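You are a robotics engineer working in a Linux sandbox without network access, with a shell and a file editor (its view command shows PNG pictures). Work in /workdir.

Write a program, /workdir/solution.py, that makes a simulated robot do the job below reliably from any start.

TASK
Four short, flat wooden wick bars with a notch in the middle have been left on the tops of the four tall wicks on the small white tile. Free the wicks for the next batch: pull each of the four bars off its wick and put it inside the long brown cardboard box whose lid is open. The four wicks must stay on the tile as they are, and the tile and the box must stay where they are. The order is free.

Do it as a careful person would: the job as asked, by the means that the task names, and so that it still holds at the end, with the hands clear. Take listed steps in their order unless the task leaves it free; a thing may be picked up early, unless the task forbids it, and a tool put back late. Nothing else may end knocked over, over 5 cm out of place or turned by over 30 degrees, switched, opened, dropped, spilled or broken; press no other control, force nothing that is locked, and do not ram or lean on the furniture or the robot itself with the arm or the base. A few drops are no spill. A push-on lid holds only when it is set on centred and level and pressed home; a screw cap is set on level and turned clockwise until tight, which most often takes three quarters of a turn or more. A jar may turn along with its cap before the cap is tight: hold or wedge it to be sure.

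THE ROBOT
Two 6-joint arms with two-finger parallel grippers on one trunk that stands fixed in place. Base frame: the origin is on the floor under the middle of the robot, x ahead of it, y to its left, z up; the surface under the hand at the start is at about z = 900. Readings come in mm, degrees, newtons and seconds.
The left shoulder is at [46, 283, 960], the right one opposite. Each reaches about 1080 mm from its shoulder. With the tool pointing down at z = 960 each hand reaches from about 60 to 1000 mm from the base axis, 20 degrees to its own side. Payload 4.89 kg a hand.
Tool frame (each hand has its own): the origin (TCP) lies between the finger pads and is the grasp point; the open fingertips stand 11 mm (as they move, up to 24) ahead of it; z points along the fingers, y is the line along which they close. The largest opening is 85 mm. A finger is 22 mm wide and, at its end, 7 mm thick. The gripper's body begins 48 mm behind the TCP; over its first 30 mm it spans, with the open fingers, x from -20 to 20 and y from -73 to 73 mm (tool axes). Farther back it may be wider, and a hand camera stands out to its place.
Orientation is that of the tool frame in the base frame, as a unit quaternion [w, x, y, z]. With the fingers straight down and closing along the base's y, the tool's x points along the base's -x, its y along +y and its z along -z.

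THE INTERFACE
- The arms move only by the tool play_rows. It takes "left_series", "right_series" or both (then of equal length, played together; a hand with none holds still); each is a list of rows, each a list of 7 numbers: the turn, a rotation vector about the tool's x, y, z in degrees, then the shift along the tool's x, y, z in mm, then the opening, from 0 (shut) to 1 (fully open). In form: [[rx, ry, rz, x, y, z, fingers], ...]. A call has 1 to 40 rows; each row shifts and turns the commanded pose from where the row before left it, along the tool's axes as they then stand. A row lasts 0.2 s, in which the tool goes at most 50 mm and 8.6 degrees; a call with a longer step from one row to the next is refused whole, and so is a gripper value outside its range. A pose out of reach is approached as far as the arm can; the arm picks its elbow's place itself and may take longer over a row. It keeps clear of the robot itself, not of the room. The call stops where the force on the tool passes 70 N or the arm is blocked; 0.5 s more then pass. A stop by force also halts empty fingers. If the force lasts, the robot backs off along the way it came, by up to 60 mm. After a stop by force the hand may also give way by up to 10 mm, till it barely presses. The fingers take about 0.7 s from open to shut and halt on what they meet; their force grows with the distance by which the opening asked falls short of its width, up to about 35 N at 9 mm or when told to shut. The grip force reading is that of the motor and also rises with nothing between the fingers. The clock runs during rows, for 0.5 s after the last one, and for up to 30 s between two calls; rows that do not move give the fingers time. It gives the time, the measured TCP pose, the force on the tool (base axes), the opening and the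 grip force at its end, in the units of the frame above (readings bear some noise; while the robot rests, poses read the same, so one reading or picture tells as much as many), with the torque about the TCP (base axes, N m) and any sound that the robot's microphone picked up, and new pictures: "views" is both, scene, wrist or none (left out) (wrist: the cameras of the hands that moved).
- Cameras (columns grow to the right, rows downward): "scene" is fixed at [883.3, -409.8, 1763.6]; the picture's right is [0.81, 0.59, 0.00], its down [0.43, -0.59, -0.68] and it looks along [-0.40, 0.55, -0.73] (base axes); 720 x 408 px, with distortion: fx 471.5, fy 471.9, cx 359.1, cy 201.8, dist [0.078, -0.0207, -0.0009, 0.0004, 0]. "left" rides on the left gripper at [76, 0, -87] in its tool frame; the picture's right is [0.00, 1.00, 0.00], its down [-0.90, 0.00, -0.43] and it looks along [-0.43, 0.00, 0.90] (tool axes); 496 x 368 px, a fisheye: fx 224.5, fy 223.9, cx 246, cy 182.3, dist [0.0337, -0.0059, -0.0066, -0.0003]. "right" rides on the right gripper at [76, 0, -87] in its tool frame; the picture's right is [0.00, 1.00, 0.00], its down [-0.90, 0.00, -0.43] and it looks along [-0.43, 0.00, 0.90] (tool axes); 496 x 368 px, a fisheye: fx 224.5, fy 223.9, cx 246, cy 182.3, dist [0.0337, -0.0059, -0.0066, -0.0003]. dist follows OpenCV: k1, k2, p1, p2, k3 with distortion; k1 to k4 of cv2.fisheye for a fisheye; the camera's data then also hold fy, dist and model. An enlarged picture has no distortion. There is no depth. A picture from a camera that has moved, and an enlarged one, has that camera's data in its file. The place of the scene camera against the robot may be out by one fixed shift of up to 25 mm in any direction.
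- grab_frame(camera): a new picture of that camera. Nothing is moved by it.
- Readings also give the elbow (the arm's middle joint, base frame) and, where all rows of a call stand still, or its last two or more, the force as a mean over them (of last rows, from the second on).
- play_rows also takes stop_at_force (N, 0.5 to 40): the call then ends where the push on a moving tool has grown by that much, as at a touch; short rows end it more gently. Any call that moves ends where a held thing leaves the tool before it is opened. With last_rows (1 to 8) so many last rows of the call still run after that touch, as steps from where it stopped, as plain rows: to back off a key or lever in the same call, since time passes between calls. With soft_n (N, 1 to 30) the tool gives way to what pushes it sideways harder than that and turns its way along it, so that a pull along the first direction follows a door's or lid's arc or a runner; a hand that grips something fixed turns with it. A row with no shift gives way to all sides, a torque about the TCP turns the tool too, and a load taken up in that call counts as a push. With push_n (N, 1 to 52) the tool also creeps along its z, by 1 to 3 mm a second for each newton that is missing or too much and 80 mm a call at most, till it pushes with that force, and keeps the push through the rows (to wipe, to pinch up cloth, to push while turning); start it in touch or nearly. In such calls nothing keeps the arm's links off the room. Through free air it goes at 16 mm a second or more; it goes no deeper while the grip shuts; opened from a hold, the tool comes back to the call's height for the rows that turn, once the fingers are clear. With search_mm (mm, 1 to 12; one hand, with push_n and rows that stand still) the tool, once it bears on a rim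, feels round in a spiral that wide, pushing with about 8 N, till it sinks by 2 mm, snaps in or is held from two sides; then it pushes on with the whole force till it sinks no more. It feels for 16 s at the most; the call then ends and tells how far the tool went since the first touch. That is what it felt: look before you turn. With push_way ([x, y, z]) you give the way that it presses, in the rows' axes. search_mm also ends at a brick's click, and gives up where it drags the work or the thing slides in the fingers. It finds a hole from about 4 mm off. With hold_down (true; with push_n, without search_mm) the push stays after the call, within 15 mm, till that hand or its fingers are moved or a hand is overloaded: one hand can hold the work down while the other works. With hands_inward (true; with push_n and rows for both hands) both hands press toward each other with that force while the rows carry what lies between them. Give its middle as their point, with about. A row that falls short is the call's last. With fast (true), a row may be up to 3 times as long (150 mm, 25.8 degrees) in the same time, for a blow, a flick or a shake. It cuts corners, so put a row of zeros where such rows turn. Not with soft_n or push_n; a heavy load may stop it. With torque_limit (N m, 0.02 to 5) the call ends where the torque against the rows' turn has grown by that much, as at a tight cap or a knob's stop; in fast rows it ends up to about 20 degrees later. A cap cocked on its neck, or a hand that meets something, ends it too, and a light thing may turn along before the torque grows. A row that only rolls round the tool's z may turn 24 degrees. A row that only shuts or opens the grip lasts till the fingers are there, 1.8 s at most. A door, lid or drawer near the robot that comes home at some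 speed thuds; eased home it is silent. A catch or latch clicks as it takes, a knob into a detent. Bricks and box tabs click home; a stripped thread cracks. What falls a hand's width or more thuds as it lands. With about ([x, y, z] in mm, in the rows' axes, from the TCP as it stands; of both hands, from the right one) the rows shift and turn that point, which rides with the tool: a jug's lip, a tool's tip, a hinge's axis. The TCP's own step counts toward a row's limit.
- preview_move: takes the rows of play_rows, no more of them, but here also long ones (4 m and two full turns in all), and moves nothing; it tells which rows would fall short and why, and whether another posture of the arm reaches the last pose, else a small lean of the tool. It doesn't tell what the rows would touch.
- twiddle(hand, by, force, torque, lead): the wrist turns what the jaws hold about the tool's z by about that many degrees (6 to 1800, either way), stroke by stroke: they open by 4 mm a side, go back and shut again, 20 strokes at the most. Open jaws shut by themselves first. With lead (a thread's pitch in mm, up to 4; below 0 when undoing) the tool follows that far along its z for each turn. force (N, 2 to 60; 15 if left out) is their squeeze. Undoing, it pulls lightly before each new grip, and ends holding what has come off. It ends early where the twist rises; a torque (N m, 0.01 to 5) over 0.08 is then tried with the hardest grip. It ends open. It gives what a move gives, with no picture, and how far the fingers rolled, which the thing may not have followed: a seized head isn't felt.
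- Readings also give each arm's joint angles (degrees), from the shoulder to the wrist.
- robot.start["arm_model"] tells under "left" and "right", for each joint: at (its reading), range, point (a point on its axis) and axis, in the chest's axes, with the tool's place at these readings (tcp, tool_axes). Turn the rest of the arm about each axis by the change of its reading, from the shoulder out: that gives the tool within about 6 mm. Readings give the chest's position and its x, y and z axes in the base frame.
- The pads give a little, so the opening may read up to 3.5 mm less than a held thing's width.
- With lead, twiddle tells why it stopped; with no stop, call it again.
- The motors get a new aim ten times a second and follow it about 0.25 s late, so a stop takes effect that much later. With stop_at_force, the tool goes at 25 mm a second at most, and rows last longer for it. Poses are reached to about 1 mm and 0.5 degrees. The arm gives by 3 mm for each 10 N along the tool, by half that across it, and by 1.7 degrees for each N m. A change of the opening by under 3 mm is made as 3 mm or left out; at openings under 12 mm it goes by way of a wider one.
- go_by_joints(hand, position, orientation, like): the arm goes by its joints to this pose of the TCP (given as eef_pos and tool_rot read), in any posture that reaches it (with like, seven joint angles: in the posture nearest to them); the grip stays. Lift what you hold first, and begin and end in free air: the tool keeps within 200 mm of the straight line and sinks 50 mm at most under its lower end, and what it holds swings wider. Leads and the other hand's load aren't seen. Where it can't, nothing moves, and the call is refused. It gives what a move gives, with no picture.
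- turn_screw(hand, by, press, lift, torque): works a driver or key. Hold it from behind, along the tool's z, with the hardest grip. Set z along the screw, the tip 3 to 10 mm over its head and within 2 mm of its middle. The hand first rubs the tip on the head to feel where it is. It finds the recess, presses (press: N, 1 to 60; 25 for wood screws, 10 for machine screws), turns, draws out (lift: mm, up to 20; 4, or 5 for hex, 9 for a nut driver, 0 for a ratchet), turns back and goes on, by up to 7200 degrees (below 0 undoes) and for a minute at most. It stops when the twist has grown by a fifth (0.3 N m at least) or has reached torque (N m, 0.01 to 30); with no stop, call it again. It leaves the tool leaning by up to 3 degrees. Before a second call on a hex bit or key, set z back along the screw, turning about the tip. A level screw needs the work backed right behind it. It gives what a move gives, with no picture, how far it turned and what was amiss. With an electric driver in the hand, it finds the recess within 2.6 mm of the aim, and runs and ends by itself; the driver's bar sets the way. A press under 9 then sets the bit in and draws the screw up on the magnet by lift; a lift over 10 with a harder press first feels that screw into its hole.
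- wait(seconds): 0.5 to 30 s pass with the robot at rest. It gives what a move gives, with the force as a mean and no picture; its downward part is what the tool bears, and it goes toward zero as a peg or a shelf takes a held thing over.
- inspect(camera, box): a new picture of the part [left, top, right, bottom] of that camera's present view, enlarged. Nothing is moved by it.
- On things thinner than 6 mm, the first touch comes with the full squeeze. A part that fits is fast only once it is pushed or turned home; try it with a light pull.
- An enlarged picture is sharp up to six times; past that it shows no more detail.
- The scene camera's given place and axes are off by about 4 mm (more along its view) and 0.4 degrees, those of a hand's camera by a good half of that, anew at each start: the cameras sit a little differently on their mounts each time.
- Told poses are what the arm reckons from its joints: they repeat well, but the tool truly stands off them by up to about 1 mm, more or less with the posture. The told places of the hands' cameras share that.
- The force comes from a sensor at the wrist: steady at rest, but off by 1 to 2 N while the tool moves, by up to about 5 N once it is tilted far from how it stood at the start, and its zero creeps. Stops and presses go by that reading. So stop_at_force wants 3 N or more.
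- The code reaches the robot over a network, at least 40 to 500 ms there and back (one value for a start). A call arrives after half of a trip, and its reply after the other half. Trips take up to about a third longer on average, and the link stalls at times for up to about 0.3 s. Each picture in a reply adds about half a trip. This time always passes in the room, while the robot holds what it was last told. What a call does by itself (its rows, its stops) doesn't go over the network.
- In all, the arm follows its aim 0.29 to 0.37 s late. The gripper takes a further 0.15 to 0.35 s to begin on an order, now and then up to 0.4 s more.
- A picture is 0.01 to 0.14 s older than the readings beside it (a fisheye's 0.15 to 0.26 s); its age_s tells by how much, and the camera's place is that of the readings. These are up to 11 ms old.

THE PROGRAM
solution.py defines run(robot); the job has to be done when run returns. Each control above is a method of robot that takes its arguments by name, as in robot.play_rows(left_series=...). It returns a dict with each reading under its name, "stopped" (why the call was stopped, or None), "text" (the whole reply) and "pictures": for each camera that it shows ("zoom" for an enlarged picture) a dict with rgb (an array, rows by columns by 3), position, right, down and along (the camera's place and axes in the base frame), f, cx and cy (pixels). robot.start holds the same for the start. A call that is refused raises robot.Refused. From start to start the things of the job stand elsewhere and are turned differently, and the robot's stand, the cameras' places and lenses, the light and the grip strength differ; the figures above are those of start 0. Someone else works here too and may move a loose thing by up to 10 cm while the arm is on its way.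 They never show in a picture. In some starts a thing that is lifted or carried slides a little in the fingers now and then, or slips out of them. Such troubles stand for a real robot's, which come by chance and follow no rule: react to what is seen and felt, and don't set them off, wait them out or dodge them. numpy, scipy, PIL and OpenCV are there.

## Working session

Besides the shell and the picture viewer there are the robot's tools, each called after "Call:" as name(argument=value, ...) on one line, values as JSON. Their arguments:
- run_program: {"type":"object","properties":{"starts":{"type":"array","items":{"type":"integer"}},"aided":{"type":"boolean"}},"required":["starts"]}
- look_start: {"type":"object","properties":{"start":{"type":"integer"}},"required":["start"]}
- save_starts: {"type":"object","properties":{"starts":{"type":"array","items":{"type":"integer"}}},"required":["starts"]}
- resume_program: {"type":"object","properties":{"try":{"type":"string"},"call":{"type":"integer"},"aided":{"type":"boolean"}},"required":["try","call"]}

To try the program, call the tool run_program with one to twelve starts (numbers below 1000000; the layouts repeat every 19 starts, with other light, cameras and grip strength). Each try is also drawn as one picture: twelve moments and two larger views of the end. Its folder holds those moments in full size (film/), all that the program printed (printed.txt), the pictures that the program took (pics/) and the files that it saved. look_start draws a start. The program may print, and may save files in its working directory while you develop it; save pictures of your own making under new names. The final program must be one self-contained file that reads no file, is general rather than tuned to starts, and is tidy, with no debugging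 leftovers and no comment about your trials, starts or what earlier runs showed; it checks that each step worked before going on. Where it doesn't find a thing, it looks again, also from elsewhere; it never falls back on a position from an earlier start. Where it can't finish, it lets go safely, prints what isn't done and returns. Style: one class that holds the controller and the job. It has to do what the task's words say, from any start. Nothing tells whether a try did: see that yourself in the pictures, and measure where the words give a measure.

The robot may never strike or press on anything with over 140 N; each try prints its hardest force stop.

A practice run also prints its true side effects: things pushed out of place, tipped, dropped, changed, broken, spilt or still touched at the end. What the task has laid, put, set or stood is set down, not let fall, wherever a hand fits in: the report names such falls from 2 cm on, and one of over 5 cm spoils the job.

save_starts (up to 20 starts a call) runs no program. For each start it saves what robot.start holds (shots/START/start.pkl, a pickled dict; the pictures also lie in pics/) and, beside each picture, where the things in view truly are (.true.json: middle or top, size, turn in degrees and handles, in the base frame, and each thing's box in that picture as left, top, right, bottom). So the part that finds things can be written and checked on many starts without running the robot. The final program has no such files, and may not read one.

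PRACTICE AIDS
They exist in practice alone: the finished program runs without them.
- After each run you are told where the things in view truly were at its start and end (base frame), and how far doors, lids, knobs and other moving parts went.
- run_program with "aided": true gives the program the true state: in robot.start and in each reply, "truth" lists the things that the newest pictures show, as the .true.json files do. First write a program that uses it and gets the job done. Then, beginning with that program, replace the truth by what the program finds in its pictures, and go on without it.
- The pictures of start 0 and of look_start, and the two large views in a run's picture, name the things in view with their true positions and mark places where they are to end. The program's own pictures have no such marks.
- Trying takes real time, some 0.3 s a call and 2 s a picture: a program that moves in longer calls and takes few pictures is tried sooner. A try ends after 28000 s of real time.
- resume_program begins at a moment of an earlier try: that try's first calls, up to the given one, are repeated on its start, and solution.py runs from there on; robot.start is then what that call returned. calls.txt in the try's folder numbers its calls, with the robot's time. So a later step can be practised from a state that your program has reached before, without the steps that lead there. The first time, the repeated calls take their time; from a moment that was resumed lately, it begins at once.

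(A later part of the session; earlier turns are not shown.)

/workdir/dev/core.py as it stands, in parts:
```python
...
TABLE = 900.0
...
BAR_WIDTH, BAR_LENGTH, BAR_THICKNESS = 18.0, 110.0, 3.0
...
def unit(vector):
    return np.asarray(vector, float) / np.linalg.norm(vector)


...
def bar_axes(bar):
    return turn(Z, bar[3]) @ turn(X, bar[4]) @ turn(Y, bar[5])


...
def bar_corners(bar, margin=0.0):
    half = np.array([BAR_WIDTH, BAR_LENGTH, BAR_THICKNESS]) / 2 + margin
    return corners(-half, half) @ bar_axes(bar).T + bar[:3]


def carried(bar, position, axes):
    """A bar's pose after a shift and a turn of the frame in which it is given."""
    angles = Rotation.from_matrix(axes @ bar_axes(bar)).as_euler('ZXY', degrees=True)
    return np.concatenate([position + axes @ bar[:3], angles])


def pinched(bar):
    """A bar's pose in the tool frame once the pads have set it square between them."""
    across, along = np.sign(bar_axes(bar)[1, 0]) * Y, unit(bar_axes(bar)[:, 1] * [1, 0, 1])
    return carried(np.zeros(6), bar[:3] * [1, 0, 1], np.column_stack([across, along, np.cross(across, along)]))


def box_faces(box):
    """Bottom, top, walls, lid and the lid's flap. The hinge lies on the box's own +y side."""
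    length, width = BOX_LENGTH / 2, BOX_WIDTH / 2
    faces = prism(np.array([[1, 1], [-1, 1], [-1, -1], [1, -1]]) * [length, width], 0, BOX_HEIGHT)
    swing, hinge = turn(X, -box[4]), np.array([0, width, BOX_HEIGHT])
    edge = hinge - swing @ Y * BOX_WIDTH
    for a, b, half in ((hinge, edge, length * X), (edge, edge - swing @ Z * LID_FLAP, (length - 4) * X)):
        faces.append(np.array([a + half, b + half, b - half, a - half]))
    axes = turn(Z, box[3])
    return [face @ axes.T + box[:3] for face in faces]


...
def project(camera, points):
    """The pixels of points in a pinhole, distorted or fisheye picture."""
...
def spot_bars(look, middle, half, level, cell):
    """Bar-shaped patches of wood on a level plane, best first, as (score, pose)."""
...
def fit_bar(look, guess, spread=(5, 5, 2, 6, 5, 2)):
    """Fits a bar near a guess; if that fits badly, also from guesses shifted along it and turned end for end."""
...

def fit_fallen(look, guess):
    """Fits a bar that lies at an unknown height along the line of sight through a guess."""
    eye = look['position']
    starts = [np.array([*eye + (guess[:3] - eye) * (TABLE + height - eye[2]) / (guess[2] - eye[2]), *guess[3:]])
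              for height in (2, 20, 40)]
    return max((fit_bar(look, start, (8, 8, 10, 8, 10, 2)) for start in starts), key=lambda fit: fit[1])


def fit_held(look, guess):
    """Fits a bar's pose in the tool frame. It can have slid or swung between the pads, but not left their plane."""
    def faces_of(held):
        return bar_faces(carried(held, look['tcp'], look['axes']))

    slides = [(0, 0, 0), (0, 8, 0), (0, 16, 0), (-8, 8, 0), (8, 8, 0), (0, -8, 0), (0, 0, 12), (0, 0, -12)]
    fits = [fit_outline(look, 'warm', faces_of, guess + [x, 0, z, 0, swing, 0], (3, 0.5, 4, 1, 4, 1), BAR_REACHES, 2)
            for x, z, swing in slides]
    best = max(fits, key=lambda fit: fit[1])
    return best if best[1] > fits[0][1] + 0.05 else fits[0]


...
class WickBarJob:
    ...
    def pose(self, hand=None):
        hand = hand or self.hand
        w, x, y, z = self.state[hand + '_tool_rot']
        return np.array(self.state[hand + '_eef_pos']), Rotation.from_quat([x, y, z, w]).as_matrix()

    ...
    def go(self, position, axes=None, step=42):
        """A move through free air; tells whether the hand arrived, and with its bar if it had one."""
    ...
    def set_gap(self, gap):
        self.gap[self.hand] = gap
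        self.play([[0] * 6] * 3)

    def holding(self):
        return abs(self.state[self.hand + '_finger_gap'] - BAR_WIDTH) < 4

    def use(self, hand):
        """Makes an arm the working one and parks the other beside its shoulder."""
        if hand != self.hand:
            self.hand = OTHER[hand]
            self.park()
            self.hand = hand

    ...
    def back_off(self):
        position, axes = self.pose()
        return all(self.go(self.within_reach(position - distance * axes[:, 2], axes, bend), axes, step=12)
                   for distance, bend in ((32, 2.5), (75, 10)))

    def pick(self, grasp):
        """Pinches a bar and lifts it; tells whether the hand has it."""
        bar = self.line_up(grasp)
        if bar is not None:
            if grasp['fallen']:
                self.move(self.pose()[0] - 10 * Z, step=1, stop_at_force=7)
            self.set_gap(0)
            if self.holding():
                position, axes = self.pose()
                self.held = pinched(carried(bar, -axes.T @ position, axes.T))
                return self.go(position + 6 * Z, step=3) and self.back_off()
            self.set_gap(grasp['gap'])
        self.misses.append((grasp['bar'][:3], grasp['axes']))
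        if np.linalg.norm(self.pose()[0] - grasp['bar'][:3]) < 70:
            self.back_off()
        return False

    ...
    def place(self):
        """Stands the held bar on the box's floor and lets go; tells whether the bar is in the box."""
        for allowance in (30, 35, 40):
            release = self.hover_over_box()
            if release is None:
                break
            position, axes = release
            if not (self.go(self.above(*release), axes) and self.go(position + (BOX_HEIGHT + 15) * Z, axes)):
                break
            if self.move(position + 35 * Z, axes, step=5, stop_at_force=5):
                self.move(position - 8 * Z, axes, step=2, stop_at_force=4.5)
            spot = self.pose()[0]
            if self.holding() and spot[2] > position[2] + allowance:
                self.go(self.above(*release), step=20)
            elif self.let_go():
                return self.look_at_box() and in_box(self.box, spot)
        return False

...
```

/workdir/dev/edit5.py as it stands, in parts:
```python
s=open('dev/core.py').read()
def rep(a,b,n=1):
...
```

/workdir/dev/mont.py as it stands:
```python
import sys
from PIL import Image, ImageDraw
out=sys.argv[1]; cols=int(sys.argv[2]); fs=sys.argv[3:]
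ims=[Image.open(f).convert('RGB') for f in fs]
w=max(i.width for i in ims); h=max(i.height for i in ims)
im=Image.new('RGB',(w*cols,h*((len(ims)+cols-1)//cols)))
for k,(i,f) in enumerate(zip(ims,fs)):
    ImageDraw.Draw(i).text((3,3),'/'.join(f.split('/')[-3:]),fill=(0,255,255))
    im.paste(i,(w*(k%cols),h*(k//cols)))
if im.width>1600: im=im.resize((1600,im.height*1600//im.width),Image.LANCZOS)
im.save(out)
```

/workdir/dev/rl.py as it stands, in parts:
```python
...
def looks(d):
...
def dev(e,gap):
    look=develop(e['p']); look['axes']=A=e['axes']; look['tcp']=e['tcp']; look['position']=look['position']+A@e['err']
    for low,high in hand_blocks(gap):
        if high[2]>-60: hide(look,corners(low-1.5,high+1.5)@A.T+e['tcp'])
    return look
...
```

Call:
run_program(starts=[0,1,28,30])

```text
start 0: the program ran to its end; ended at 493 s after 206 calls; force stops 0; side effects: wick bar was dropped, not set down; wick bar was dropped, not set down; picture: runs/018_start0/film.png
truly, at the start (base frame, mm): wooden wick bar middle [810.0, 11.0, 1058.0], turned -90.0 degrees; two-jar gift box middle [303.0, 25.0, 969.0], turned -88.0 degrees; wooden wick bar middle [871.0, 24.0, 1058.0], turned -90.0 degrees; wooden wick bar middle [815.0, 117.0, 1058.0], turned -90.0 degrees; wooden wick bar middle [865.0, 119.0, 1058.0], turned -90.0 degrees; two-jar gift box lid middle [384.0, 28.0, 1083.0], turned to 125.0 degrees (shut 0.0, open 125.0); small gift box lid middle [597.0, 325.0, 949.0], turned to -0.0 degrees (shut 0.0, open 125.0); candle snuffer middle [485.0, 210.0, 920.0], turned -90.0 degrees; small gift box middle [600.0, 325.0, 924.0], turned -90.0 degrees; snuffer bell middle [485.0, 90.0, 914.0], turned to 0.2 degrees (shut 0.0, open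 85.0); plastic wax spatula middle [575.0, 30.0, 906.0], turned -90.0 degrees; candle tin middle [662.0, 80.0, 918.0], turned -90.0 degrees; lighter button middle [485.0, -58.0, 923.0], slid to -0.0 (shut 0.0, open 4.0); long candle lighter middle [485.0, -91.0, 910.0], turned -90.0 degrees; tabbed wick middle [815.0, 117.0, 982.0], turned -90.0 degrees; tall gift box lid middle [896.0, 315.0, 1039.0], turned to -0.0 degrees (shut 0.0, open 125.0)
truly, at the end (base frame, mm): wooden wick bar middle [304.0, 12.0, 935.0], turned -178.0 degrees; two-jar gift box middle [303.0, 25.0, 969.0], turned -88.0 degrees; wooden wick bar middle [303.0, 36.0, 935.0], turned -178.0 degrees; wooden wick bar middle [303.0, 37.0, 939.0], turned -178.0 degrees; wooden wick bar middle [304.0, 13.0, 939.0], turned -178.0 degrees; large star knob middle [726.0, -468.0, 1188.0], turned to 0.0 degrees (shut 0.0, open 180.0); boss head middle [756.0, -463.0, 1183.0], slid to 40.0 (shut 40.0, open 60.0); probe arm middle [747.0, -574.0, 1181.0], slid to 25.0 (shut 25.0, open 0.0); temperature probe middle [747.0, -586.0, 1123.0], turned -90.0 degrees; probe cord middle [767.0, -477.0, 1088.0]; glass jar middle [508.0, -560.0, 964.0], turned -90.0 degrees; small gift box lid middle [595.0, 326.0, 949.0], turned to -0.0 degrees (shut 0.0, open 125.0); gold jar lid middle [495.0, -430.0, 908.0], turned -90.0 degrees; gold jar lid middle [506.0, -338.0, 908.0], turned -90.0 degrees
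truly, parts that move: two-jar gift box lid turns from 0 (shut) to 125 (open) degrees: 125 at the start, 125 to 125 on the way, 125 at the end; small gift box lid turns from 0 (shut) to 125 (open) degrees: -0 at the start, -0 to -0 on the way, -0 at the end; snuffer bell turns from 0 (shut) to 85 (open) degrees: 0.2 at the start, 0.2 to 0.2 on the way, 0.2 at the end; lighter button slides from 0 (shut) to 4 (open) mm: -0 at the start, -0 to -0 on the way, -0 at the end; tall gift box lid turns from 0 (shut) to 125 (open) degrees: -0 at the start, -0 to -0 on the way, -0 at the end; probe arm slides from 25 (shut) to 0 (open) mm: 25 at the start, 25 to 25 on the way, 25 at the end; large star knob turns from 0 (shut) to 180 (open) degrees: 0 at the start, 0 to 0 on the way, 0 at the end; boss head slides from 40 (shut) to 60 (open) mm: 40 at the start, 40 to 40 on the way, 40 at the end
DROP at [ 775.3  180.2 1204.2] call clock 95.8
place False 100.2
DROP at [ 690.3  180.7 1205.1] call clock 199.1
place False 203.5
fallen 257.2 [array([769.5, 170.1, 901.5, 346.3,   0.6,   1.9]), array([682.1, 164.3, 901.8, 205.4,   0.1,   0.3])]
pick [770. 170.] 0.0 False 28.1
fallen 349.9 [array([769.7, 170.3, 902. , 346. ,  -0.2,   2. ])]
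place False 383.2
laid [692.9 248.8] True 419.3
fallen 423.0 [array([694.7, 245.2, 901.5,  -0.5,  -1.2,   0.6])]
4 of 4 bars were set in the box.

start 1: the program ran to its end; ended at 527 s after 218 calls; force stops 0; side effects: none; picture: runs/018_start1/film.png
truly, at the start (base frame, mm): wooden wick bar middle [810.0, -39.0, 1058.0], turned -90.0 degrees; two-jar gift box middle [333.0, -61.0, 969.0], turned -156.0 degrees; wooden wick bar middle [871.0, -26.0, 1058.0], turned -90.0 degrees; wooden wick bar middle [815.0, 67.0, 1058.0], turned -90.0 degrees; wooden wick bar middle [865.0, 69.0, 1058.0], turned -90.0 degrees; two-jar gift box lid middle [366.0, -134.0, 1083.0], turned to 125.0 degrees (shut 0.0, open 125.0); small gift box lid middle [597.0, 275.0, 949.0], turned to -0.0 degrees (shut 0.0, open 125.0); candle snuffer middle [485.0, 160.0, 920.0], turned -90.0 degrees; small gift box middle [600.0, 275.0, 924.0], turned -90.0 degrees; snuffer bell middle [485.0, 40.0, 914.0], turned to 0.2 degrees (shut 0.0, open 85.0); lighter button middle [485.0, -108.0, 923.0], slid to -0.0 (shut 0.0, open 4.0); long candle lighter middle [485.0, -141.0, 910.0], turned -90.0 degrees; candle tin middle [662.0, 30.0, 918.0], turned -90.0 degrees; plastic wax spatula middle [575.0, -20.0, 906.0], turned -90.0 degrees; tall gift box lid middle [896.0, 265.0, 1039.0], turned to -0.0 degrees (shut 0.0, open 125.0); tabbed wick middle [815.0, 67.0, 982.0], turned -90.0 degrees
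truly, at the end (base frame, mm): wooden wick bar middle [318.0, -67.0, 935.0], turned 113.0 degrees; two-jar gift box middle [334.0, -60.0, 969.0], turned -156.0 degrees; wooden wick bar middle [356.0, -50.0, 936.0], turned 107.0 degrees; wooden wick bar middle [342.0, -56.0, 947.0], turned -66.0 degrees; wooden wick bar middle [321.0, -66.0, 939.0], turned -65.0 degrees; large star knob middle [726.0, -518.0, 1188.0], turned to 0.0 degrees (shut 0.0, open 180.0); boss head middle [756.0, -513.0, 1183.0], slid to 40.0 (shut 40.0, open 60.0); small star knob middle [783.0, -513.0, 1184.0], turned to 0.0 degrees (shut 0.0, open 180.0); two-jar gift box lid middle [367.0, -134.0, 1083.0], turned to 125.0 degrees (shut 0.0, open 125.0); probe arm middle [747.0, -624.0, 1181.0], slid to 25.0 (shut 25.0, open 0.0); temperature probe middle [747.0, -636.0, 1123.0], turned -90.0 degrees; probe cord middle [767.0, -527.0, 1088.0]; gold jar lid middle [506.0, -388.0, 908.0], turned -90.0 degrees; gold jar lid middle [495.0, -480.0, 908.0], turned -90.0 degrees; glass jar middle [508.0, -610.0, 964.0], turned -90.0 degrees
truly, parts that move: two-jar gift box lid turns from 0 (shut) to 125 (open) degrees: 125 at the start, 125 to 125 on the way, 125 at the end; small gift box lid turns from 0 (shut) to 125 (open) degrees: -0 at the start, -0 to -0 on the way, -0 at the end; snuffer bell turns from 0 (shut) to 85 (open) degrees: 0.2 at the start, 0.2 to 0.2 on the way, 0.2 at the end; lighter button slides from 0 (shut) to 4 (open) mm: -0 at the start, -0 to -0 on the way, -0 at the end; tall gift box lid turns from 0 (shut) to 125 (open) degrees: -0 at the start, -0 to -0 on the way, -0 at the end; large star knob turns from 0 (shut) to 180 (open) degrees: 0 at the start, 0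 to 0 on the way, 0 at the end; boss head slides from 40 (shut) to 60 (open) mm: 40 at the start, 40 to 40 on the way, 40 at the end; small star knob turns from 0 (shut) to 180 (open) degrees: 0 at the start, 0 to 0 on the way, 0 at the end
DROP at [ 563.9   34.8 1204.5] call clock 98.8
place False 103.3
DROP at [ 514.    14.7 1204.2] call clock 215.6
place False 219.8
fallen 281.4 [array([631.4,  90.8, 899.9, 331.4,   0.8,   1.3]), array([477.7, -37.6, 922.2, 143.5,  -1.2,   0. ])]
  STOP 401.3 [ 595.   102.2 1205.3] 0.0 stopped in row 6 (left hand): the held thing left the tool; the commanded pose is now the measured one
place False 401.3
fallen 403.7 [array([600.3,  82.6, 902.5, 226.5,  -0.5,   0.2])]
  STOP 445.5 [ 512.    86.9 1205.5] 0.0 stopped in row 10 (left hand): the held thing left the tool; the commanded pose is now the measured one
place False 445.5
fallen 448.9 [array([520.5,  99.8, 905.6, 246.8, -13.2,   0.3])]
4 of 4 bars were set in the box.

start 28: the program ran to its end; ended at 329 s after 163 calls; force stops 0; side effects: none; picture: runs/018_start28/film.png
truly, at the start (base frame, mm): wooden wick bar middle [810.0, 111.0, 1058.0], turned -90.0 degrees; two-jar gift box middle [328.0, -66.0, 969.0], turned -148.0 degrees; wooden wick bar middle [871.0, 124.0, 1058.0], turned -90.0 degrees; wooden wick bar middle [815.0, 217.0, 1058.0], turned -90.0 degrees; wooden wick bar middle [865.0, 219.0, 1058.0], turned -90.0 degrees; two-jar gift box lid middle [371.0, -134.0, 1083.0], turned to 125.0 degrees (shut 0.0, open 125.0); lighter button middle [485.0, 42.0, 923.0], slid to -0.0 (shut 0.0, open 4.0); gold jar lid middle [506.0, -238.0, 908.0], turned -90.0 degrees; long candle lighter middle [485.0, 9.0, 910.0], turned -90.0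 degrees; snuffer bell middle [485.0, 190.0, 914.0], turned to 0.2 degrees (shut 0.0, open 85.0); large star knob middle [726.0, -368.0, 1188.0], turned to 0.0 degrees (shut 0.0, open 180.0)
truly, at the end (base frame, mm): wooden wick bar middle [313.0, -75.0, 936.0], turned 117.0 degrees; two-jar gift box middle [327.0, -67.0, 969.0], turned -148.0 degrees; wooden wick bar middle [338.0, -60.0, 935.0], turned 122.0 degrees; wooden wick bar middle [614.0, 181.0, 909.0], turned 71.0 degrees; wooden wick bar middle [791.0, 267.0, 909.0], turned -117.0 degrees; large star knob middle [726.0, -368.0, 1188.0], turned to 0.0 degrees (shut 0.0, open 180.0); probe arm middle [747.0, -474.0, 1181.0], slid to 25.0 (shut 25.0, open 0.0); boss head middle [756.0, -363.0, 1183.0], slid to 40.0 (shut 40.0, open 60.0); temperature probe middle [747.0, -486.0, 1123.0], turned -90.0 degrees; small star knob middle [783.0, -363.0, 1184.0], turned to 0.0 degrees (shut 0.0, open 180.0); two-jar gift box lid middle [370.0, -135.0, 1083.0], turned to 125.0 degrees (shut 0.0, open 125.0); glass jar middle [508.0, -460.0, 964.0], turned -90.0 degrees; probe cord middle [767.0, -377.0, 1088.0]; small gift box lid middle [597.0, 425.0, 949.0], turned to -0.0 degrees (shut 0.0, open 125.0); glass beaker middle [742.0, -507.0, 1059.0], turned -93.0 degrees; candle snuffer middle [485.0, 310.0, 920.0], turned -90.0 degrees
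truly, parts that move: two-jar gift box lid turns from 0 (shut) to 125 (open) degrees: 125 at the start, 125 to 125 on the way, 125 at the end; lighter button slides from 0 (shut) to 4 (open) mm: -0 at the start, -0 to -0 on the way, -0 at the end; snuffer bell turns from 0 (shut) to 85 (open) degrees: 0.2 at the start, 0.2 to 0.2 on the way, 0.2 at the end; large star knob turns from 0 (shut) to 180 (open) degrees: 0 at the start, 0 to 0 on the way, 0 at the end; probe arm slides from 25 (shut) to 0 (open) mm: 25 at the start, 25 to 25 on the way, 25 at the end; boss head slides from 40 (shut) to 60 (open) mm: 40 at the start, 40 to 40 on the way, 40 at the end; small star knob turns from 0 (shut) to 180 (open) degrees: 0 at the start, 0 to 0 on the way, 0 at the end; tall gift box lid turns from 0 (shut) to 125 (open) degrees: -0 at the start, -0 to -0 on the way, -0 at the end
DROP at [ 581.3  107.5 1204.2] call clock 96.6
place False 100.9
DROP at [ 792.   261.  1205.1] call clock 216.1
place False 220.2
fallen 323.4 []
Not checked: a bar was neither set in the box nor seen outside it; it may have fallen in.
2 of 4 bars were set in the box.

start 30: the program ran to its end; ended at 357 s after 151 calls; force stops 0; side effects: wick bar was dropped, not set down; picture: runs/018_start30/film.png
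truly, at the start (base frame, mm): wooden wick bar middle [910.0, 161.0, 1058.0], turned -90.0 degrees; two-jar gift box middle [487.0, 120.0, 969.0], turned 87.0 degrees; wooden wick bar middle [971.0, 174.0, 1058.0], turned -90.0 degrees; wooden wick bar middle [915.0, 267.0, 1058.0], turned -90.0 degrees; wooden wick bar middle [965.0, 269.0, 1058.0], turned -90.0 degrees; two-jar gift box lid middle [407.0, 124.0, 1083.0], turned to 125.0 degrees (shut 0.0, open 125.0); candle snuffer middle [585.0, 360.0, 920.0], turned -90.0 degrees; snuffer bell middle [585.0, 240.0, 914.0], turned to 0.2 degrees (shut 0.0, open 85.0); small gift box lid middle [697.0, 475.0, 949.0], turned to -0.0 degrees (shut 0.0, open 125.0); lighter button middle [585.0, 92.0, 923.0], slid to -0.0 (shut 0.0, open 4.0)
truly, at the end (base frame, mm): wooden wick bar middle [489.0, 136.0, 935.0], turned -2.0 degrees; two-jar gift box middle [488.0, 120.0, 969.0], turned 88.0 degrees; wooden wick bar middle [488.0, 109.0, 936.0], turned 0.0 degrees; wooden wick bar middle [488.0, 131.0, 939.0], turned -2.0 degrees; wooden wick bar middle [555.0, 79.0, 901.0], turned 90.0 degrees; two-jar gift box lid middle [407.0, 123.0, 1083.0], turned to 125.0 degrees (shut 0.0, open 125.0); large star knob middle [826.0, -318.0, 1188.0], turned to 0.0 degrees (shut 0.0, open 180.0); glass jar middle [608.0, -410.0, 964.0], turned -90.0 degrees; probe arm middle [847.0, -424.0, 1181.0], slid to 25.0 (shut 25.0, open 0.0); temperature probe middle [847.0, -436.0, 1123.0], turned -90.0 degrees
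truly, parts that move: two-jar gift box lid turns from 0 (shut) to 125 (open) degrees: 125 at the start, 125 to 125 on the way, 125 at the end; snuffer bell turns from 0 (shut) to 85 (open) degrees: 0.2 at the start, 0.2 to 0.2 on the way, 0.2 at the end; small gift box lid turns from 0 (shut) to 125 (open) degrees: -0 at the start, -0 to -0 on the way, -0 at the end; lighter button slides from 0 (shut) to 4 (open) mm: -0 at the start, -0 to -0 on the way, -0 at the end; large star knob turns from 0 (shut) to 180 (open) degrees: 0 at the start, 0 to 0 on the way, 0 at the end; probe arm slides from 25 (shut) to 0 (open) mm: 25 at the start, 25 to 25 on the way, 25 at the end; tall gift box lid turns from 0 (shut) to 125 (open) degrees: -0 at the start, -0 to -0 on the way, -0 at the end
DROP at [ 723.2  248.3 1204.8] call clock 96.5
place False 100.6
DROP at [ 589.4   85.5 1205.5] call clock 217.8
place False 221.7
fallen 282.3 [array([728.2, 209.2, 901.5, 205.9,   0.5,  -3.6]), array([555.2,  75.9, 898.2, 179.6,   1. ,   0.7])]
Not done: 1 fallen bar(s) could not be picked up.
3 of 4 bars were set in the box.
```

```bash
cd /workdir; for s in 0 30 1; do echo "=== $s"; grep -v -E "seebox|^bars" runs/018_start$s/verbose.txt | cut -c1-190 | tail -n +12; done
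```

```text
=== 0
  held 1.0 [   0.1   -0.    14.4   89.8  -51.8 -179.9] was [   0.3    0.    14.2   90.   -52.2 -180. ]
  touch 167.8 [302.6  36.6 968.3] [0.4, -0.6, 0.4]
  release at [302.6  36.6 968.3] 167.8
place True 175.2
 grasp left [866. 119.] cost 0.0 [ 0.  0. 14.] z [-0.  -0.7 -0.7] [ 865.   118.5 1057.     0.     3.6    2.1] q4 45.4 t 187.3
pick [866. 119.] 0.0 True 18.1
 grasp left [682. 164.] cost 0.0 [-4.4  0.  36.6] z [ 0.3 -0.7 -0.7] [680.8 164.9 902.4 205.6  -1.4   0.3] q4 115.2 t 287.2
  touch 290.6 [670.2 187.3 924.3] [1.9, 1.7, 0.3]
pick [682. 164.] 0.0 True 18.1
  held 0.95 [ -0.2  -0.1  34.1 -90.   47.8 180. ] was [  0.8   0.   33.4 -90.   48.5 180. ]
  release at [302.4  12.8 974.3] 323.4
place True 330.6
  touch 343.9 [ 788.5  246.  1017.3] [0.9, 1.0, 1.2]
 grasp left [770. 170.] cost 0.0 [-4.3 -0.  36.7] z [-0.2 -0.7 -0.7] None q4 58.2 t 343.9
 grasp left [770. 170.] cost 23.5 [ 3.  -0.  27.7] z [-0. -0. -1.] [768.  171.7 902.2 345.9  -0.6   0.1] q4 69.3 t 371.8
  touch 375.4 [768.8 174.2 923.6] [0.2, -0.2, 1.4]
pick [770. 170.] 23.5 True 18.1
  touch 411.1 [692.6 249.3 924.2] [0.0, -0.2, 1.7]
  release at [692.6 249.3 924.2] 411.1
 grasp left [695. 245.] cost 0.0 [-4.4 -0.  36.6] z [-0.  -0.7 -0.7] [692.7 246.3 902.9  -0.1   1.2   0.1] q4 95.8 t 446.3
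  touch 449.6 [693.1 270.8 924. ] [0.8, 1.6, 1.9]
pick [695. 245.] 0.0 True 18.1
  held 1.0 [  -0.4    0.    33.9   90.2  -48.5 -180.1] was [   0.5    0.    32.7   90.   -49.2 -180. ]
  release at [301.8  36.6 972.4] 481.7
place True 489.4
=== 30
  held 1.0 [   0.1    0.     9.3   89.9  -51.9 -180.1] was [  -0.2    0.    10.3   90.   -54.9 -180. ]
  touch 179.4 [487.2 105.9 959.8] [0.5, -0.2, 1.6]
  release at [487.2 105.9 959.8] 179.4
place True 186.7
 grasp left [965. 267.] cost 11.5 [ 0.  0. 10.] z [ 0.1 -0.8 -0.6] [ 964.8  267.4 1057.7   -0.2    4.1    2.9] q4 19.1 t 202.4
pick [965. 267.] 11.5 True 18.1
 grasp left [728. 209.] cost 0.0 [-4.4 -0.  36.6] z [ 0.3 -0.7 -0.7] [724.5 211.4 902.5 206.2  -1.4  -2.6] q4 108.5 t 304.7
  touch 307.9 [714.  233.8 924.1] [4.1, 5.0, 2.0]
pick [728. 209.] 0.0 True 18.1
  held 1.0 [ -0.3  -0.1  33.9 -90.2  48.2 180. ] was [  0.4   0.   33.2 -90.   49.  180. ]
  release at [488.5 130.7 971.9] 343.7
place True 350.8
=== 1
  held 1.0 [  -0.3    0.1   13.9   89.8  -52.5 -179.9] was [  -0.2    0.    14.6   90.   -52.3 -180. ]
  touch 177.1 [343.6 -57.6 965.1] [0.4, -0.7, 0.5]
  release at [343.6 -57.6 965.1] 177.1
place True 184.8
 grasp left [865.  68.] cost 0.0 [ 0.  0. 14.] z [ 0.  -0.7 -0.7] [ 865.5   68.3 1057.5  359.9    4.     3.2] q4 44.1 t 201.1
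pick [865.  68.] 0.0 True 17.9
 grasp left [478. -38.] cost 0.0 [-4.3 -0.  36.7] z [-0.4 -0.6 -0.7] [477.4 -37.  922.3 143.2  -1.1   0.4] q4 97.5 t 311.9
  touch 315.6 [490.9 -17.5 944.4] [1.3, -1.6, 3.0]
pick [478. -38.] 0.0 True 17.9
  held 0.98 [ -4.7   0.1  35.6 -89.7  66.6 180. ] was [  0.4   0.   32.7 -90.   47.  180. ]
  release at [319.9 -64.4 981.6] 349.2
place True 357.0
 grasp left [631.  91.] cost 0.0 [-4.3  0.  36.7] z [-0.3 -0.6 -0.7] [629.9  90.1 901.9 331.1   0.8   0.3] q4 84.5 t 385.2
  touch 388.9 [640.3 112.5 924.5] [0.4, -1.9, 2.9]
pick [631.  91.] 0.0 True 17.9
 grasp left [600.  83.] cost 0.0 [-4.4 -0.  36.7] z [ 0.5 -0.5 -0.7] [598.5  83.6 902.1 226.4  -1.    0. ] q4 129.0 t 428.8
  touch 432.4 [580.9  99.9 924.2] [0.1, -2.0, 0.4]
pick [600.  83.] 0.0 True 17.9
 grasp left [520. 100.] cost 10.0 [-3.8 -2.4 36.6] z [ 0.5 -0.3 -0.8] [516.3 100.4 916.3 246.6 -15.6  -0.6] q4 132.8 t 477.3
pick [520. 100.] 10.0 True 17.9
  held 0.91 [  4.2   0.   32.9 -90.1  47.2 180. ] was [  0.8   0.   28.5 -90.   49.7 180. ]
  touch 515.3 [343.6 -62.  985.5] [0.1, -0.6, 0.9]
  release at [343.6 -62.  985.5] 515.3
place True 522.8
```

```bash
cd /workdir && cat dev/rl.py | head -30; ls runs/018_start28/pics | grep png | tail -24 | tr '\n' ' '; cd runs/018_start28/pics && python ../../../dev/mont.py /tmp/m.png 4 $(ls *.png | tail -24 | head -8)
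```

```text
"""loader of recorded looks"""
import sys,json,glob,re,os,time; sys.path.insert(0,'dev')
import numpy as np
from PIL import Image
import core
from core import *
np.set_printoptions(precision=1,suppress=True,linewidth=200)
def truth(k): 
    T={}
    for f in sorted(glob.glob(f'shots/{k}/pics/*.true.json')):
        for t in json.load(open(f))['things']: T[(t['name'],tuple(t['centre']))]=t
    return list(T.values())
def tbars(k): return [np.array(t['centre']) for t in truth(k%19) if t['name']=='wooden wick bar']
def pic(f):
    j=json.load(open(f[:-4]+'.json')); j['rgb']=np.array(Image.open(f).convert('RGB')); return j
def looks(d):
    v=open(d+'/verbose.txt').read()
    err=np.array(re.search(r'bars \d \w+ \[([^\]]*)\]',v).group(1).split(),float)
    p0=pic(d+'/pics/000_left.png'); M={k:UPRIGHT.T@p0[k] for k in CAMERA_AXES}
    out=[]
    for f in sorted(glob.glob(d+'/pics/*zoom.png')):
        p=pic(f); A=Rotation.from_matrix(sum(np.outer(p[k],M[k]) for k in CAMERA_AXES)).as_matrix()
        tcp=p['position']-A@[76,0,-87]
        kind='held' if tcp[2]>1190 and tcp[0]<650 else 'view' if abs(A[0,2])>0.1 and not any(o['kind']=='line' for o in out) else 'line'
        out.append(dict(f=f,p=p,axes=A,tcp=tcp,kind=kind,err=err))
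    out[0]['kind']='box'
    return out
def dev(e,gap):
    look=develop(e['p']); look['axes']=A=e['axes']; look['tcp']=e['tcp']; look['position']=look['position']+A@e['err']
    for low,high in hand_blocks(gap):
161_zoom.png 163_zoom.png 165_zoom.png 166_zoom.png 167_zoom.png 169_zoom.png 170_zoom.png 171_zoom.png 172_zoom.png 175_zoom.png 177_zoom.png 178_zoom.png 180_zoom.png 181_zoom.png 182_zoom.png 183_zoom.png 184_zoom.png 187_zoom.png 188_zoom.png 190_zoom.png 191_zoom.png 192_zoom.png 194_zoom.png 196_zoom.png 
```

View /tmp/m.png

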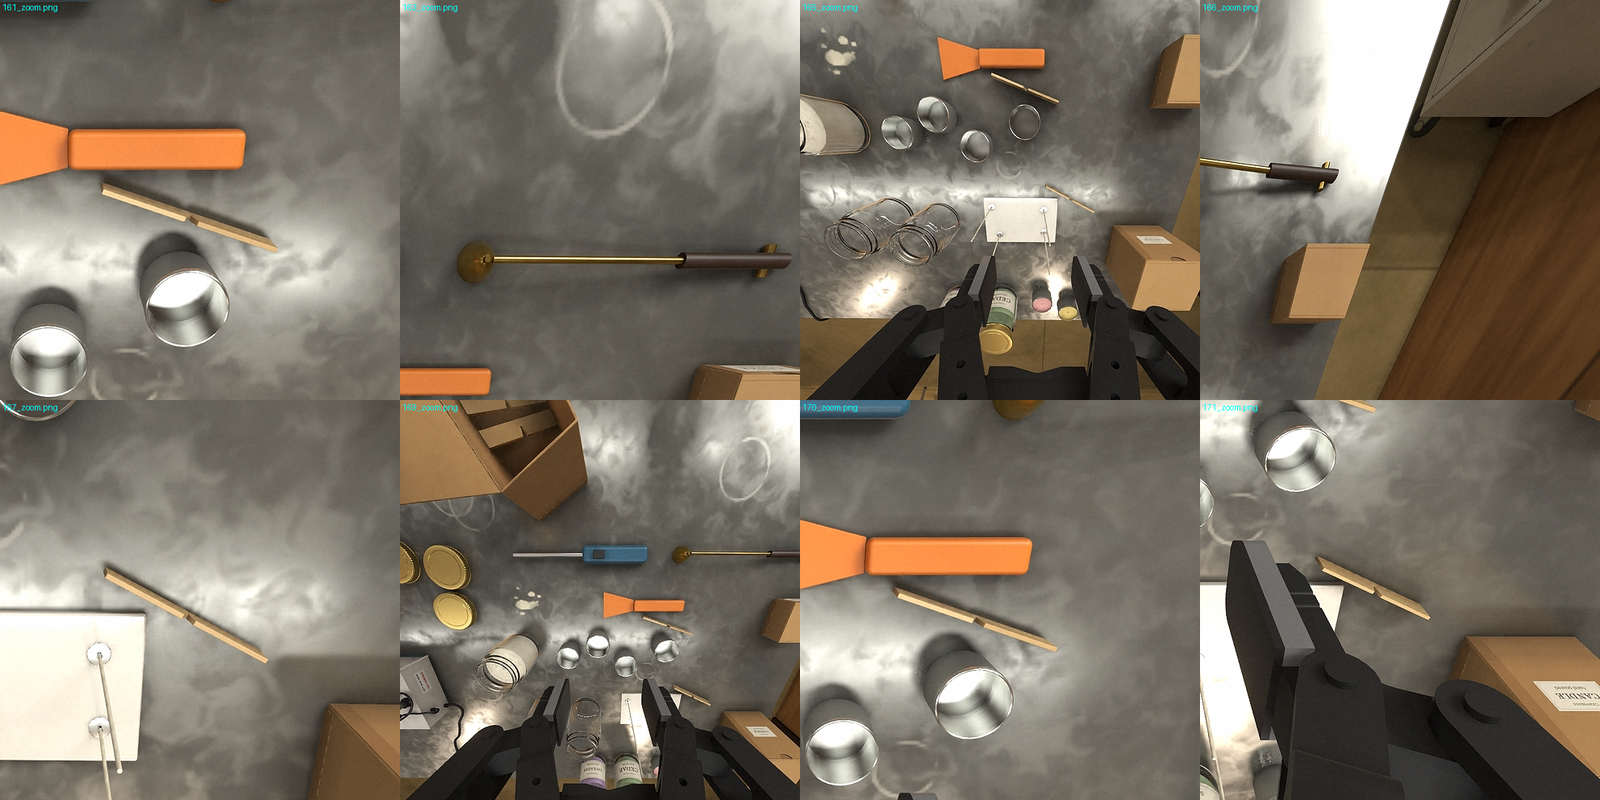

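```bash
cd /workdir && cat > dev/edit6.py <<'EOF'
s=open('dev/core.py').read()
def rep(a,b,n=1):
    global s
    assert s.count(a)==n,(s.count(a),a)
    s=s.replace(a,b)
def between(a,b,new):
    global s
    i=s.index(a); k=s.index(b,i); s=s[:i]+new+s[k:]
between("def pinched(bar):","def box_faces(box):",'''def pinched(bar):
    """A bar's pose in the tool frame once the pads have set it square between them, by its edges or its faces."""
    across, along, normal = bar_axes(bar).T
    along = unit(along * [1, 0, 1])
    across = np.sign(across[1]) * Y if abs(across[1]) > abs(normal[1]) else np.cross(along, np.sign(normal[1]) * Y)
    return carried(np.zeros(6), bar[:3] * [1, 0, 1], np.column_stack([across, along, np.cross(across, along)]))


''')
between("def fit_fallen(look, guess):","def fit_held(",'''def fit_fallen(look, guess):
    """Fits a bar that lies at an unknown height, or stands on its edge, along the line of sight through a guess."""
    eye, fits = look['position'], []
    for height, roll in ((2, 0), (20, 0), (40, 0), (BAR_WIDTH / 2, 90)):
        place = eye + (guess[:3] - eye) * (TABLE + height - eye[2]) / (guess[2] - eye[2])
        fits.append(fit_bar(look, np.array([*place, guess[3], 0, roll]), (8, 8, 2 if roll else 10, 8, 10, 2)))
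    return max(fits, key=lambda fit: fit[1])


''')
between("    def holding(self):","    def use(self, hand):",'''    def holding(self):
        """Whether the fingers stand as far apart as the bar that they are taken to hold is wide between them."""
        width = np.ptp(bar_corners(self.held)[:, 1])
        return abs(self.state[self.hand + '_finger_gap'] - width) < min(4, 0.6 * width)

''')
rep("""            self.set_gap(0)
            if self.holding():
                position, axes = self.pose()
                self.held = pinched(carried(bar, -axes.T @ position, axes.T))
                return self.go(position + 6 * Z, step=3) and self.back_off()
            self.set_gap(grasp['gap'])
""","""            self.set_gap(0)
            position, axes = self.pose()
            self.held = pinched(carried(bar, -axes.T @ position, axes.T))
            if self.holding():
                return self.go(position + 6 * Z, step=3) and self.back_off()
            self.held = None
            self.set_gap(grasp['gap'])
""")
rep("""        self.set_gap(0)
        if self.holding():
            self.held = held
        return self.held is None
""","""        self.set_gap(0)
        self.held = held
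        if not self.holding():
            self.held = None
        return self.held is None
""")
rep("""            spot = self.pose()[0]
            if self.holding() and spot""","""            spot = self.pose()[0]
            if self.holding() and spot""")
open('dev/core.py','w').write(s)
EOF
python dev/edit6.py && grep -n "holding()" dev/core.py
cat > dev/t17.py <<'EOF'
from rl import *
d='runs/018_start28'
L=looks(d)
for e in L[-27:]:
    n=os.path.basename(e['f'])[:3]
    look=dev(e,50)
    if look is None: break
    out=[]
    for t in ([614,181,909],[791,267,909]):
        px=project(look,np.array(t,float)); h,w=look['light'].shape
        if not(0<px[0]<w and 0<px[1]<h): continue
        sp=[(s,g) for s,g in spot_bars(look,t[:2],(130,130),TABLE+10,1.5) if np.linalg.norm(g[:2]-t[:2])<45]
        if sp:
            b,sh=fit_fallen(look,sp[0][1]); out.append(f"{t} score {sp[0][0]:.2f} -> {b} {sh:.2f}")
    print(n,round(look['f']),out)
EOF
python dev/t17.py
cat > dev/laytest.py <<'EOF'
class Lay(Dev):
    picks = 0; skip = False
    def pick(s, g):
        ok = super().pick(g); s.picks += ok; s.skip = ok and s.picks == 3
        return ok
    def place(s):
        return False if s.skip else super().place()
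def run(robot):
    Lay(robot).run()
EOF
```

```text
519:            if self.held is not None and not self.holding():
808:            if self.holding():
855:            if release is None or not self.holding() or not self.travel(self.above(*release), release[1]):
881:        if not self.holding():
897:            if self.holding() and spot[2] > position[2] + allowance:
925:            if position is None or not self.holding() or not self.travel(self.above(position, axes), axes):
937:            if self.holding():
157 234 ['[614, 181, 909] score 0.37 -> [612.4 183.3 909.1 341.8  -1.9  91.2] 1.00', '[791, 267, 909] score 0.57 -> [789.7 269.9 909.2 153.1  -1.3  86.7] 1.00']
158 834 ['[791, 267, 909] score 0.45 -> [790.1 270.  907.7 152.8   0.4  89.7] 1.00']
160 234 ['[614, 181, 909] score 0.60 -> [612.8 184.4 909.7 161.4  -0.6  86.5] 1.00']
161 820 ['[614, 181, 909] score 0.49 -> [613.3 184.4 908.1 161.2   0.3  90.1] 1.00']
163 549 []
165 246 ['[614, 181, 909] score 0.37 -> [612.9 184.3 909.2 162.3   4.1  88.4] 1.00', '[791, 267, 909] score 0.51 -> [790.3 270.5 909.6 153.1  -2.1  85.9] 1.00']
166 266 []
167 818 ['[791, 267, 909] score 0.40 -> [790.2 270.4 908.2 152.7   1.1  89.6] 1.00']
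169 234 ['[614, 181, 909] score 0.54 -> [613.4 184.9 909.6 161.8  -3.6  84.9] 1.00', '[791, 267, 909] score 0.41 -> [792.8 275.  909.1 152.2   0.8  86.8] 0.98']
170 758 ['[614, 181, 909] score 0.42 -> [613.6 184.3 908.5 161.3   0.2  90.2] 1.00']
171 688 ['[791, 267, 909] score 0.38 -> [791.2 271.3 908.3 332.7  -0.1  89.8] 1.00']
172 486 []
175 234 []
177 234 ['[614, 181, 909] score 0.38 -> [612.1 182.7 909.2 341.9  -4.2  89.4] 0.96', '[791, 267, 909] score 0.62 -> [788.9 269.6 909.5 153.3  -1.8  88.4] 1.00']
178 760 ['[791, 267, 909] score 0.57 -> [789.7 270.1 907.8 153.   -0.8  90. ] 1.00']
180 234 ['[614, 181, 909] score 0.74 -> [612.7 183.7 908.5 161.2   0.3  88.9] 1.00', '[791, 267, 909] score 0.33 -> [788.7 270.  909.7 152.2   0.7  89.3] 0.98']
181 822 ['[614, 181, 909] score 0.63 -> [613.3 184.  907.6 161.5  -0.7  90.4] 1.00']
182 268 []
183 470 []
184 268 []
187 234 ['[614, 181, 909] score 0.34 -> [612.  183.5 909.2 159.8   1.7  89.6] 0.86']
188 705 []
190 222 ['[614, 181, 909] score 0.43 -> [612.3 184.9 909.6 340.9   4.3  88. ] 1.00', '[791, 267, 909] score 0.46 -> [790.4 271.4 909.4 153.5  -7.4  81.1] 0.99']
191 588 ['[614, 181, 909] score 0.31 -> [613.  184.2 908.6 161.8   2.2  89.1] 0.89']
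192 752 []
194 231 ['[614, 181, 909] score 0.39 -> [614.3 187.6 909.3 161.8  -4.3  80.5] 1.00', '[791, 267, 909] score 0.32 -> [787.8 266.  909.3 152.6   0.1  82. ] 0.99']
196 234 ['[614, 181, 909] score 0.49 -> [616.3 188.9 908.4 162.3  -2.1  87.5] 0.88']
```

```bash
cd /workdir && python - <<'EOF'
s=open('dev/core.py').read()
a="""        self.held = held
        if not self.holding():
            self.held = None
        return self.held is None
"""
assert a in s
s=s.replace(a,"""        if self.state[self.hand + '_finger_gap'] > BAR_THICKNESS / 2:
            self.held = held
        return self.held is None
""")
open('dev/core.py','w').write(s)
EOF
cat dev/core.py dev/tail.py dev/laytest.py > solution.py && python -c "import ast;ast.parse(open('solution.py').read())"
```

```text
(no output)
```

Call:
run_program(starts=[0,30])

```text
start 0: the program ran to its end; ended at 347 s after 145 calls; force stops 0; side effects: none; picture: runs/019_start0/film.png
truly, at the start (base frame, mm): wooden wick bar middle [810.0, 11.0, 1058.0], turned -90.0 degrees; two-jar gift box middle [303.0, 25.0, 969.0], turned -88.0 degrees; wooden wick bar middle [871.0, 24.0, 1058.0], turned -90.0 degrees; wooden wick bar middle [815.0, 117.0, 1058.0], turned -90.0 degrees; wooden wick bar middle [865.0, 119.0, 1058.0], turned -90.0 degrees; two-jar gift box lid middle [384.0, 28.0, 1083.0], turned to 125.0 degrees (shut 0.0, open 125.0); small gift box lid middle [597.0, 325.0, 949.0], turned to -0.0 degrees (shut 0.0, open 125.0); candle snuffer middle [485.0, 210.0, 920.0], turned -90.0 degrees; small gift box middle [600.0, 325.0, 924.0], turned -90.0 degrees; snuffer bell middle [485.0, 90.0, 914.0], turned to 0.2 degrees (shut 0.0, open 85.0); plastic wax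 spatula middle [575.0, 30.0, 906.0], turned -90.0 degrees; candle tin middle [662.0, 80.0, 918.0], turned -90.0 degrees; lighter button middle [485.0, -58.0, 923.0], slid to -0.0 (shut 0.0, open 4.0); long candle lighter middle [485.0, -91.0, 910.0], turned -90.0 degrees; tabbed wick middle [815.0, 117.0, 982.0], turned -90.0 degrees; tall gift box lid middle [896.0, 315.0, 1039.0], turned to -0.0 degrees (shut 0.0, open 125.0)
truly, at the end (base frame, mm): wooden wick bar middle [305.0, 5.0, 935.0], turned -179.0 degrees; two-jar gift box middle [304.0, 22.0, 969.0], turned -88.0 degrees; wooden wick bar middle [304.0, 35.0, 939.0], turned -178.0 degrees; wooden wick bar middle [304.0, 33.0, 935.0], turned -177.0 degrees; wooden wick bar middle [305.0, 8.0, 939.0], turned 180.0 degrees; large star knob middle [726.0, -468.0, 1188.0], turned to 0.0 degrees (shut 0.0, open 180.0); boss head middle [756.0, -463.0, 1183.0], slid to 40.0 (shut 40.0, open 60.0); probe arm middle [747.0, -574.0, 1181.0], slid to 25.0 (shut 25.0, open 0.0); temperature probe middle [747.0, -586.0, 1123.0], turned -90.0 degrees; probe cord middle [767.0, -477.0, 1088.0]; glass jar middle [508.0, -560.0, 964.0], turned -90.0 degrees; small gift box lid middle [593.0, 326.0, 949.0], turned to -0.0 degrees (shut 0.0, open 125.0); gold jar lid middle [495.0, -430.0, 908.0], turned -90.0 degrees; gold jar lid middle [506.0, -338.0, 908.0], turned -90.0 degrees
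truly, parts that move: two-jar gift box lid turns from 0 (shut) to 125 (open) degrees: 125 at the start, 125 to 125 on the way, 125 at the end; small gift box lid turns from 0 (shut) to 125 (open) degrees: -0 at the start, -0 to -0 on the way, -0 at the end; snuffer bell turns from 0 (shut) to 85 (open) degrees: 0.2 at the start, 0.2 to 0.2 on the way, 0.2 at the end; lighter button slides from 0 (shut) to 4 (open) mm: -0 at the start, -0 to -0 on the way, -0 at the end; tall gift box lid turns from 0 (shut) to 125 (open) degrees: -0 at the start, -0 to -0 on the way, -0 at the end; probe arm slides from 25 (shut) to 0 (open) mm: 25 at the start, 25 to 25 on the way, 25 at the end; large star knob turns from 0 (shut) to 180 (open) degrees: 0 at the start, 0 to 0 on the way, 0 at the end; boss head slides from 40 (shut) to 60 (open) mm: 40 at the start, 40 to 40 on the way, 40 at the end
laid [692.5 256.2] True 173.1
fallen 277.4 [array([693.7, 245.8, 901.3, 356.9,  -1.6,   0.5])]
4 of 4 bars were set in the box.

start 30: the program ran to its end; ended at 1063 s after 419 calls; force stops 0; side effects: none; picture: runs/019_start30/film.png
truly, at the start (base frame, mm): wooden wick bar middle [910.0, 161.0, 1058.0], turned -90.0 degrees; two-jar gift box middle [487.0, 120.0, 969.0], turned 87.0 degrees; wooden wick bar middle [971.0, 174.0, 1058.0], turned -90.0 degrees; wooden wick bar middle [915.0, 267.0, 1058.0], turned -90.0 degrees; wooden wick bar middle [965.0, 269.0, 1058.0], turned -90.0 degrees; two-jar gift box lid middle [407.0, 124.0, 1083.0], turned to 125.0 degrees (shut 0.0, open 125.0); candle snuffer middle [585.0, 360.0, 920.0], turned -90.0 degrees; snuffer bell middle [585.0, 240.0, 914.0], turned to 0.2 degrees (shut 0.0, open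 85.0); small gift box lid middle [697.0, 475.0, 949.0], turned to -0.0 degrees (shut 0.0, open 125.0); lighter button middle [585.0, 92.0, 923.0], slid to -0.0 (shut 0.0, open 4.0)
truly, at the end (base frame, mm): wooden wick bar middle [487.0, 136.0, 935.0], turned -2.0 degrees; two-jar gift box middle [486.0, 120.0, 969.0], turned 88.0 degrees; wooden wick bar middle [664.0, 333.0, 901.0], turned -90.0 degrees; wooden wick bar middle [486.0, 132.0, 939.0], turned -4.0 degrees; two-jar gift box lid middle [405.0, 123.0, 1083.0], turned to 125.0 degrees (shut 0.0, open 125.0); large star knob middle [826.0, -318.0, 1188.0], turned to 0.0 degrees (shut 0.0, open 180.0); glass jar middle [608.0, -410.0, 964.0], turned -90.0 degrees; probe arm middle [847.0, -424.0, 1181.0], slid to 25.0 (shut 25.0, open 0.0)
truly, parts that move: two-jar gift box lid turns from 0 (shut) to 125 (open) degrees: 125 at the start, 125 to 125 on the way, 125 at the end; snuffer bell turns from 0 (shut) to 85 (open) degrees: 0.2 at the start, 0.2 to 0.2 on the way, 0.2 at the end; small gift box lid turns from 0 (shut) to 125 (open) degrees: -0 at the start, -0 to -0 on the way, -0 at the end; lighter button slides from 0 (shut) to 4 (open) mm: -0 at the start, -0 to -0 on the way, -0 at the end; large star knob turns from 0 (shut) to 180 (open) degrees: 0 at the start, 0 to 0 on the way, 0 at the end; probe arm slides from 25 (shut) to 0 (open) mm: 25 at the start, 25 to 25 on the way, 25 at the end; tall gift box lid turns from 0 (shut) to 125 (open) degrees: -0 at the start, -0 to -0 on the way, -0 at the end
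laid [833.6 379.9] True 185.3
fallen 268.0 [array([836.2, 369.4, 901.1,  -0.6,  -0.8,   2.8])]
pick [836. 369.] 0.0 False 27.6
fallen 274.6 [array([836.4, 369.4, 901.7,  -0.5,  -0.3,   2.8])]
place False 311.1
laid [664.6 334.7] True 346.2
fallen 349.7 [array([669.3, 331.9, 901.9,  -0.3,  -0.8,   0.4])]
place False 381.3
laid [664.5 335.7] True 416.5
fallen 420.0 [array([666.4, 330.2, 902.2,   0. ,  -0.4,   0.3])]
place False 452.1
laid [666.9 335.2] True 487.2
fallen 490.8 [array([669.6, 331. , 902.6,  -0.5,  -0.4,   0.4])]
place False 523.9
laid [665.1 334.7] True 558.8
fallen 562.4 [array([668.3, 329.8, 902.4,  -0.6,  -0.7,   0.3])]
place False 595.4
laid [666.3 334.9] True 630.8
fallen 634.4 [array([669.3, 330.9, 902. ,  -0.4,  -0.9,   0.3])]
place False 666.1
laid [665. 336.] True 701.2
fallen 704.8 [array([668.8, 330.7, 901.8,  -0.2,  -0.4,   0.7])]
place False 736.8
laid [665.4 334.7] True 771.8
fallen 775.4 [array([668.6, 331.5, 902. ,  -0.3,  -0.2,   0.4])]
place False 807.4
laid [663.5 335.9] True 842.7
fallen 846.2 [array([667.2, 331.8, 902.2,  -0.6,  -1.8,   0.2])]
place False 877.9
laid [664.9 335.5] True 913.0
fallen 916.6 [array([668. , 332.7, 902.3,  -0.6,  -1. ,   0.4])]
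place False 949.8
laid [665.3 333.9] True 985.1
fallen 988.7 [array([668.1, 330.7, 902.5,  -0.5,  -1.6,   0.3])]
place False 1020.3
laid [662.  335.6] True 1055.6
fallen 1059.2 [array([666.6, 330.4, 901.8,  -0.3,  -1. ,   0.6])]
Not done: 1 fallen bar(s) could not be picked up.
3 of 4 bars were set in the box.
```

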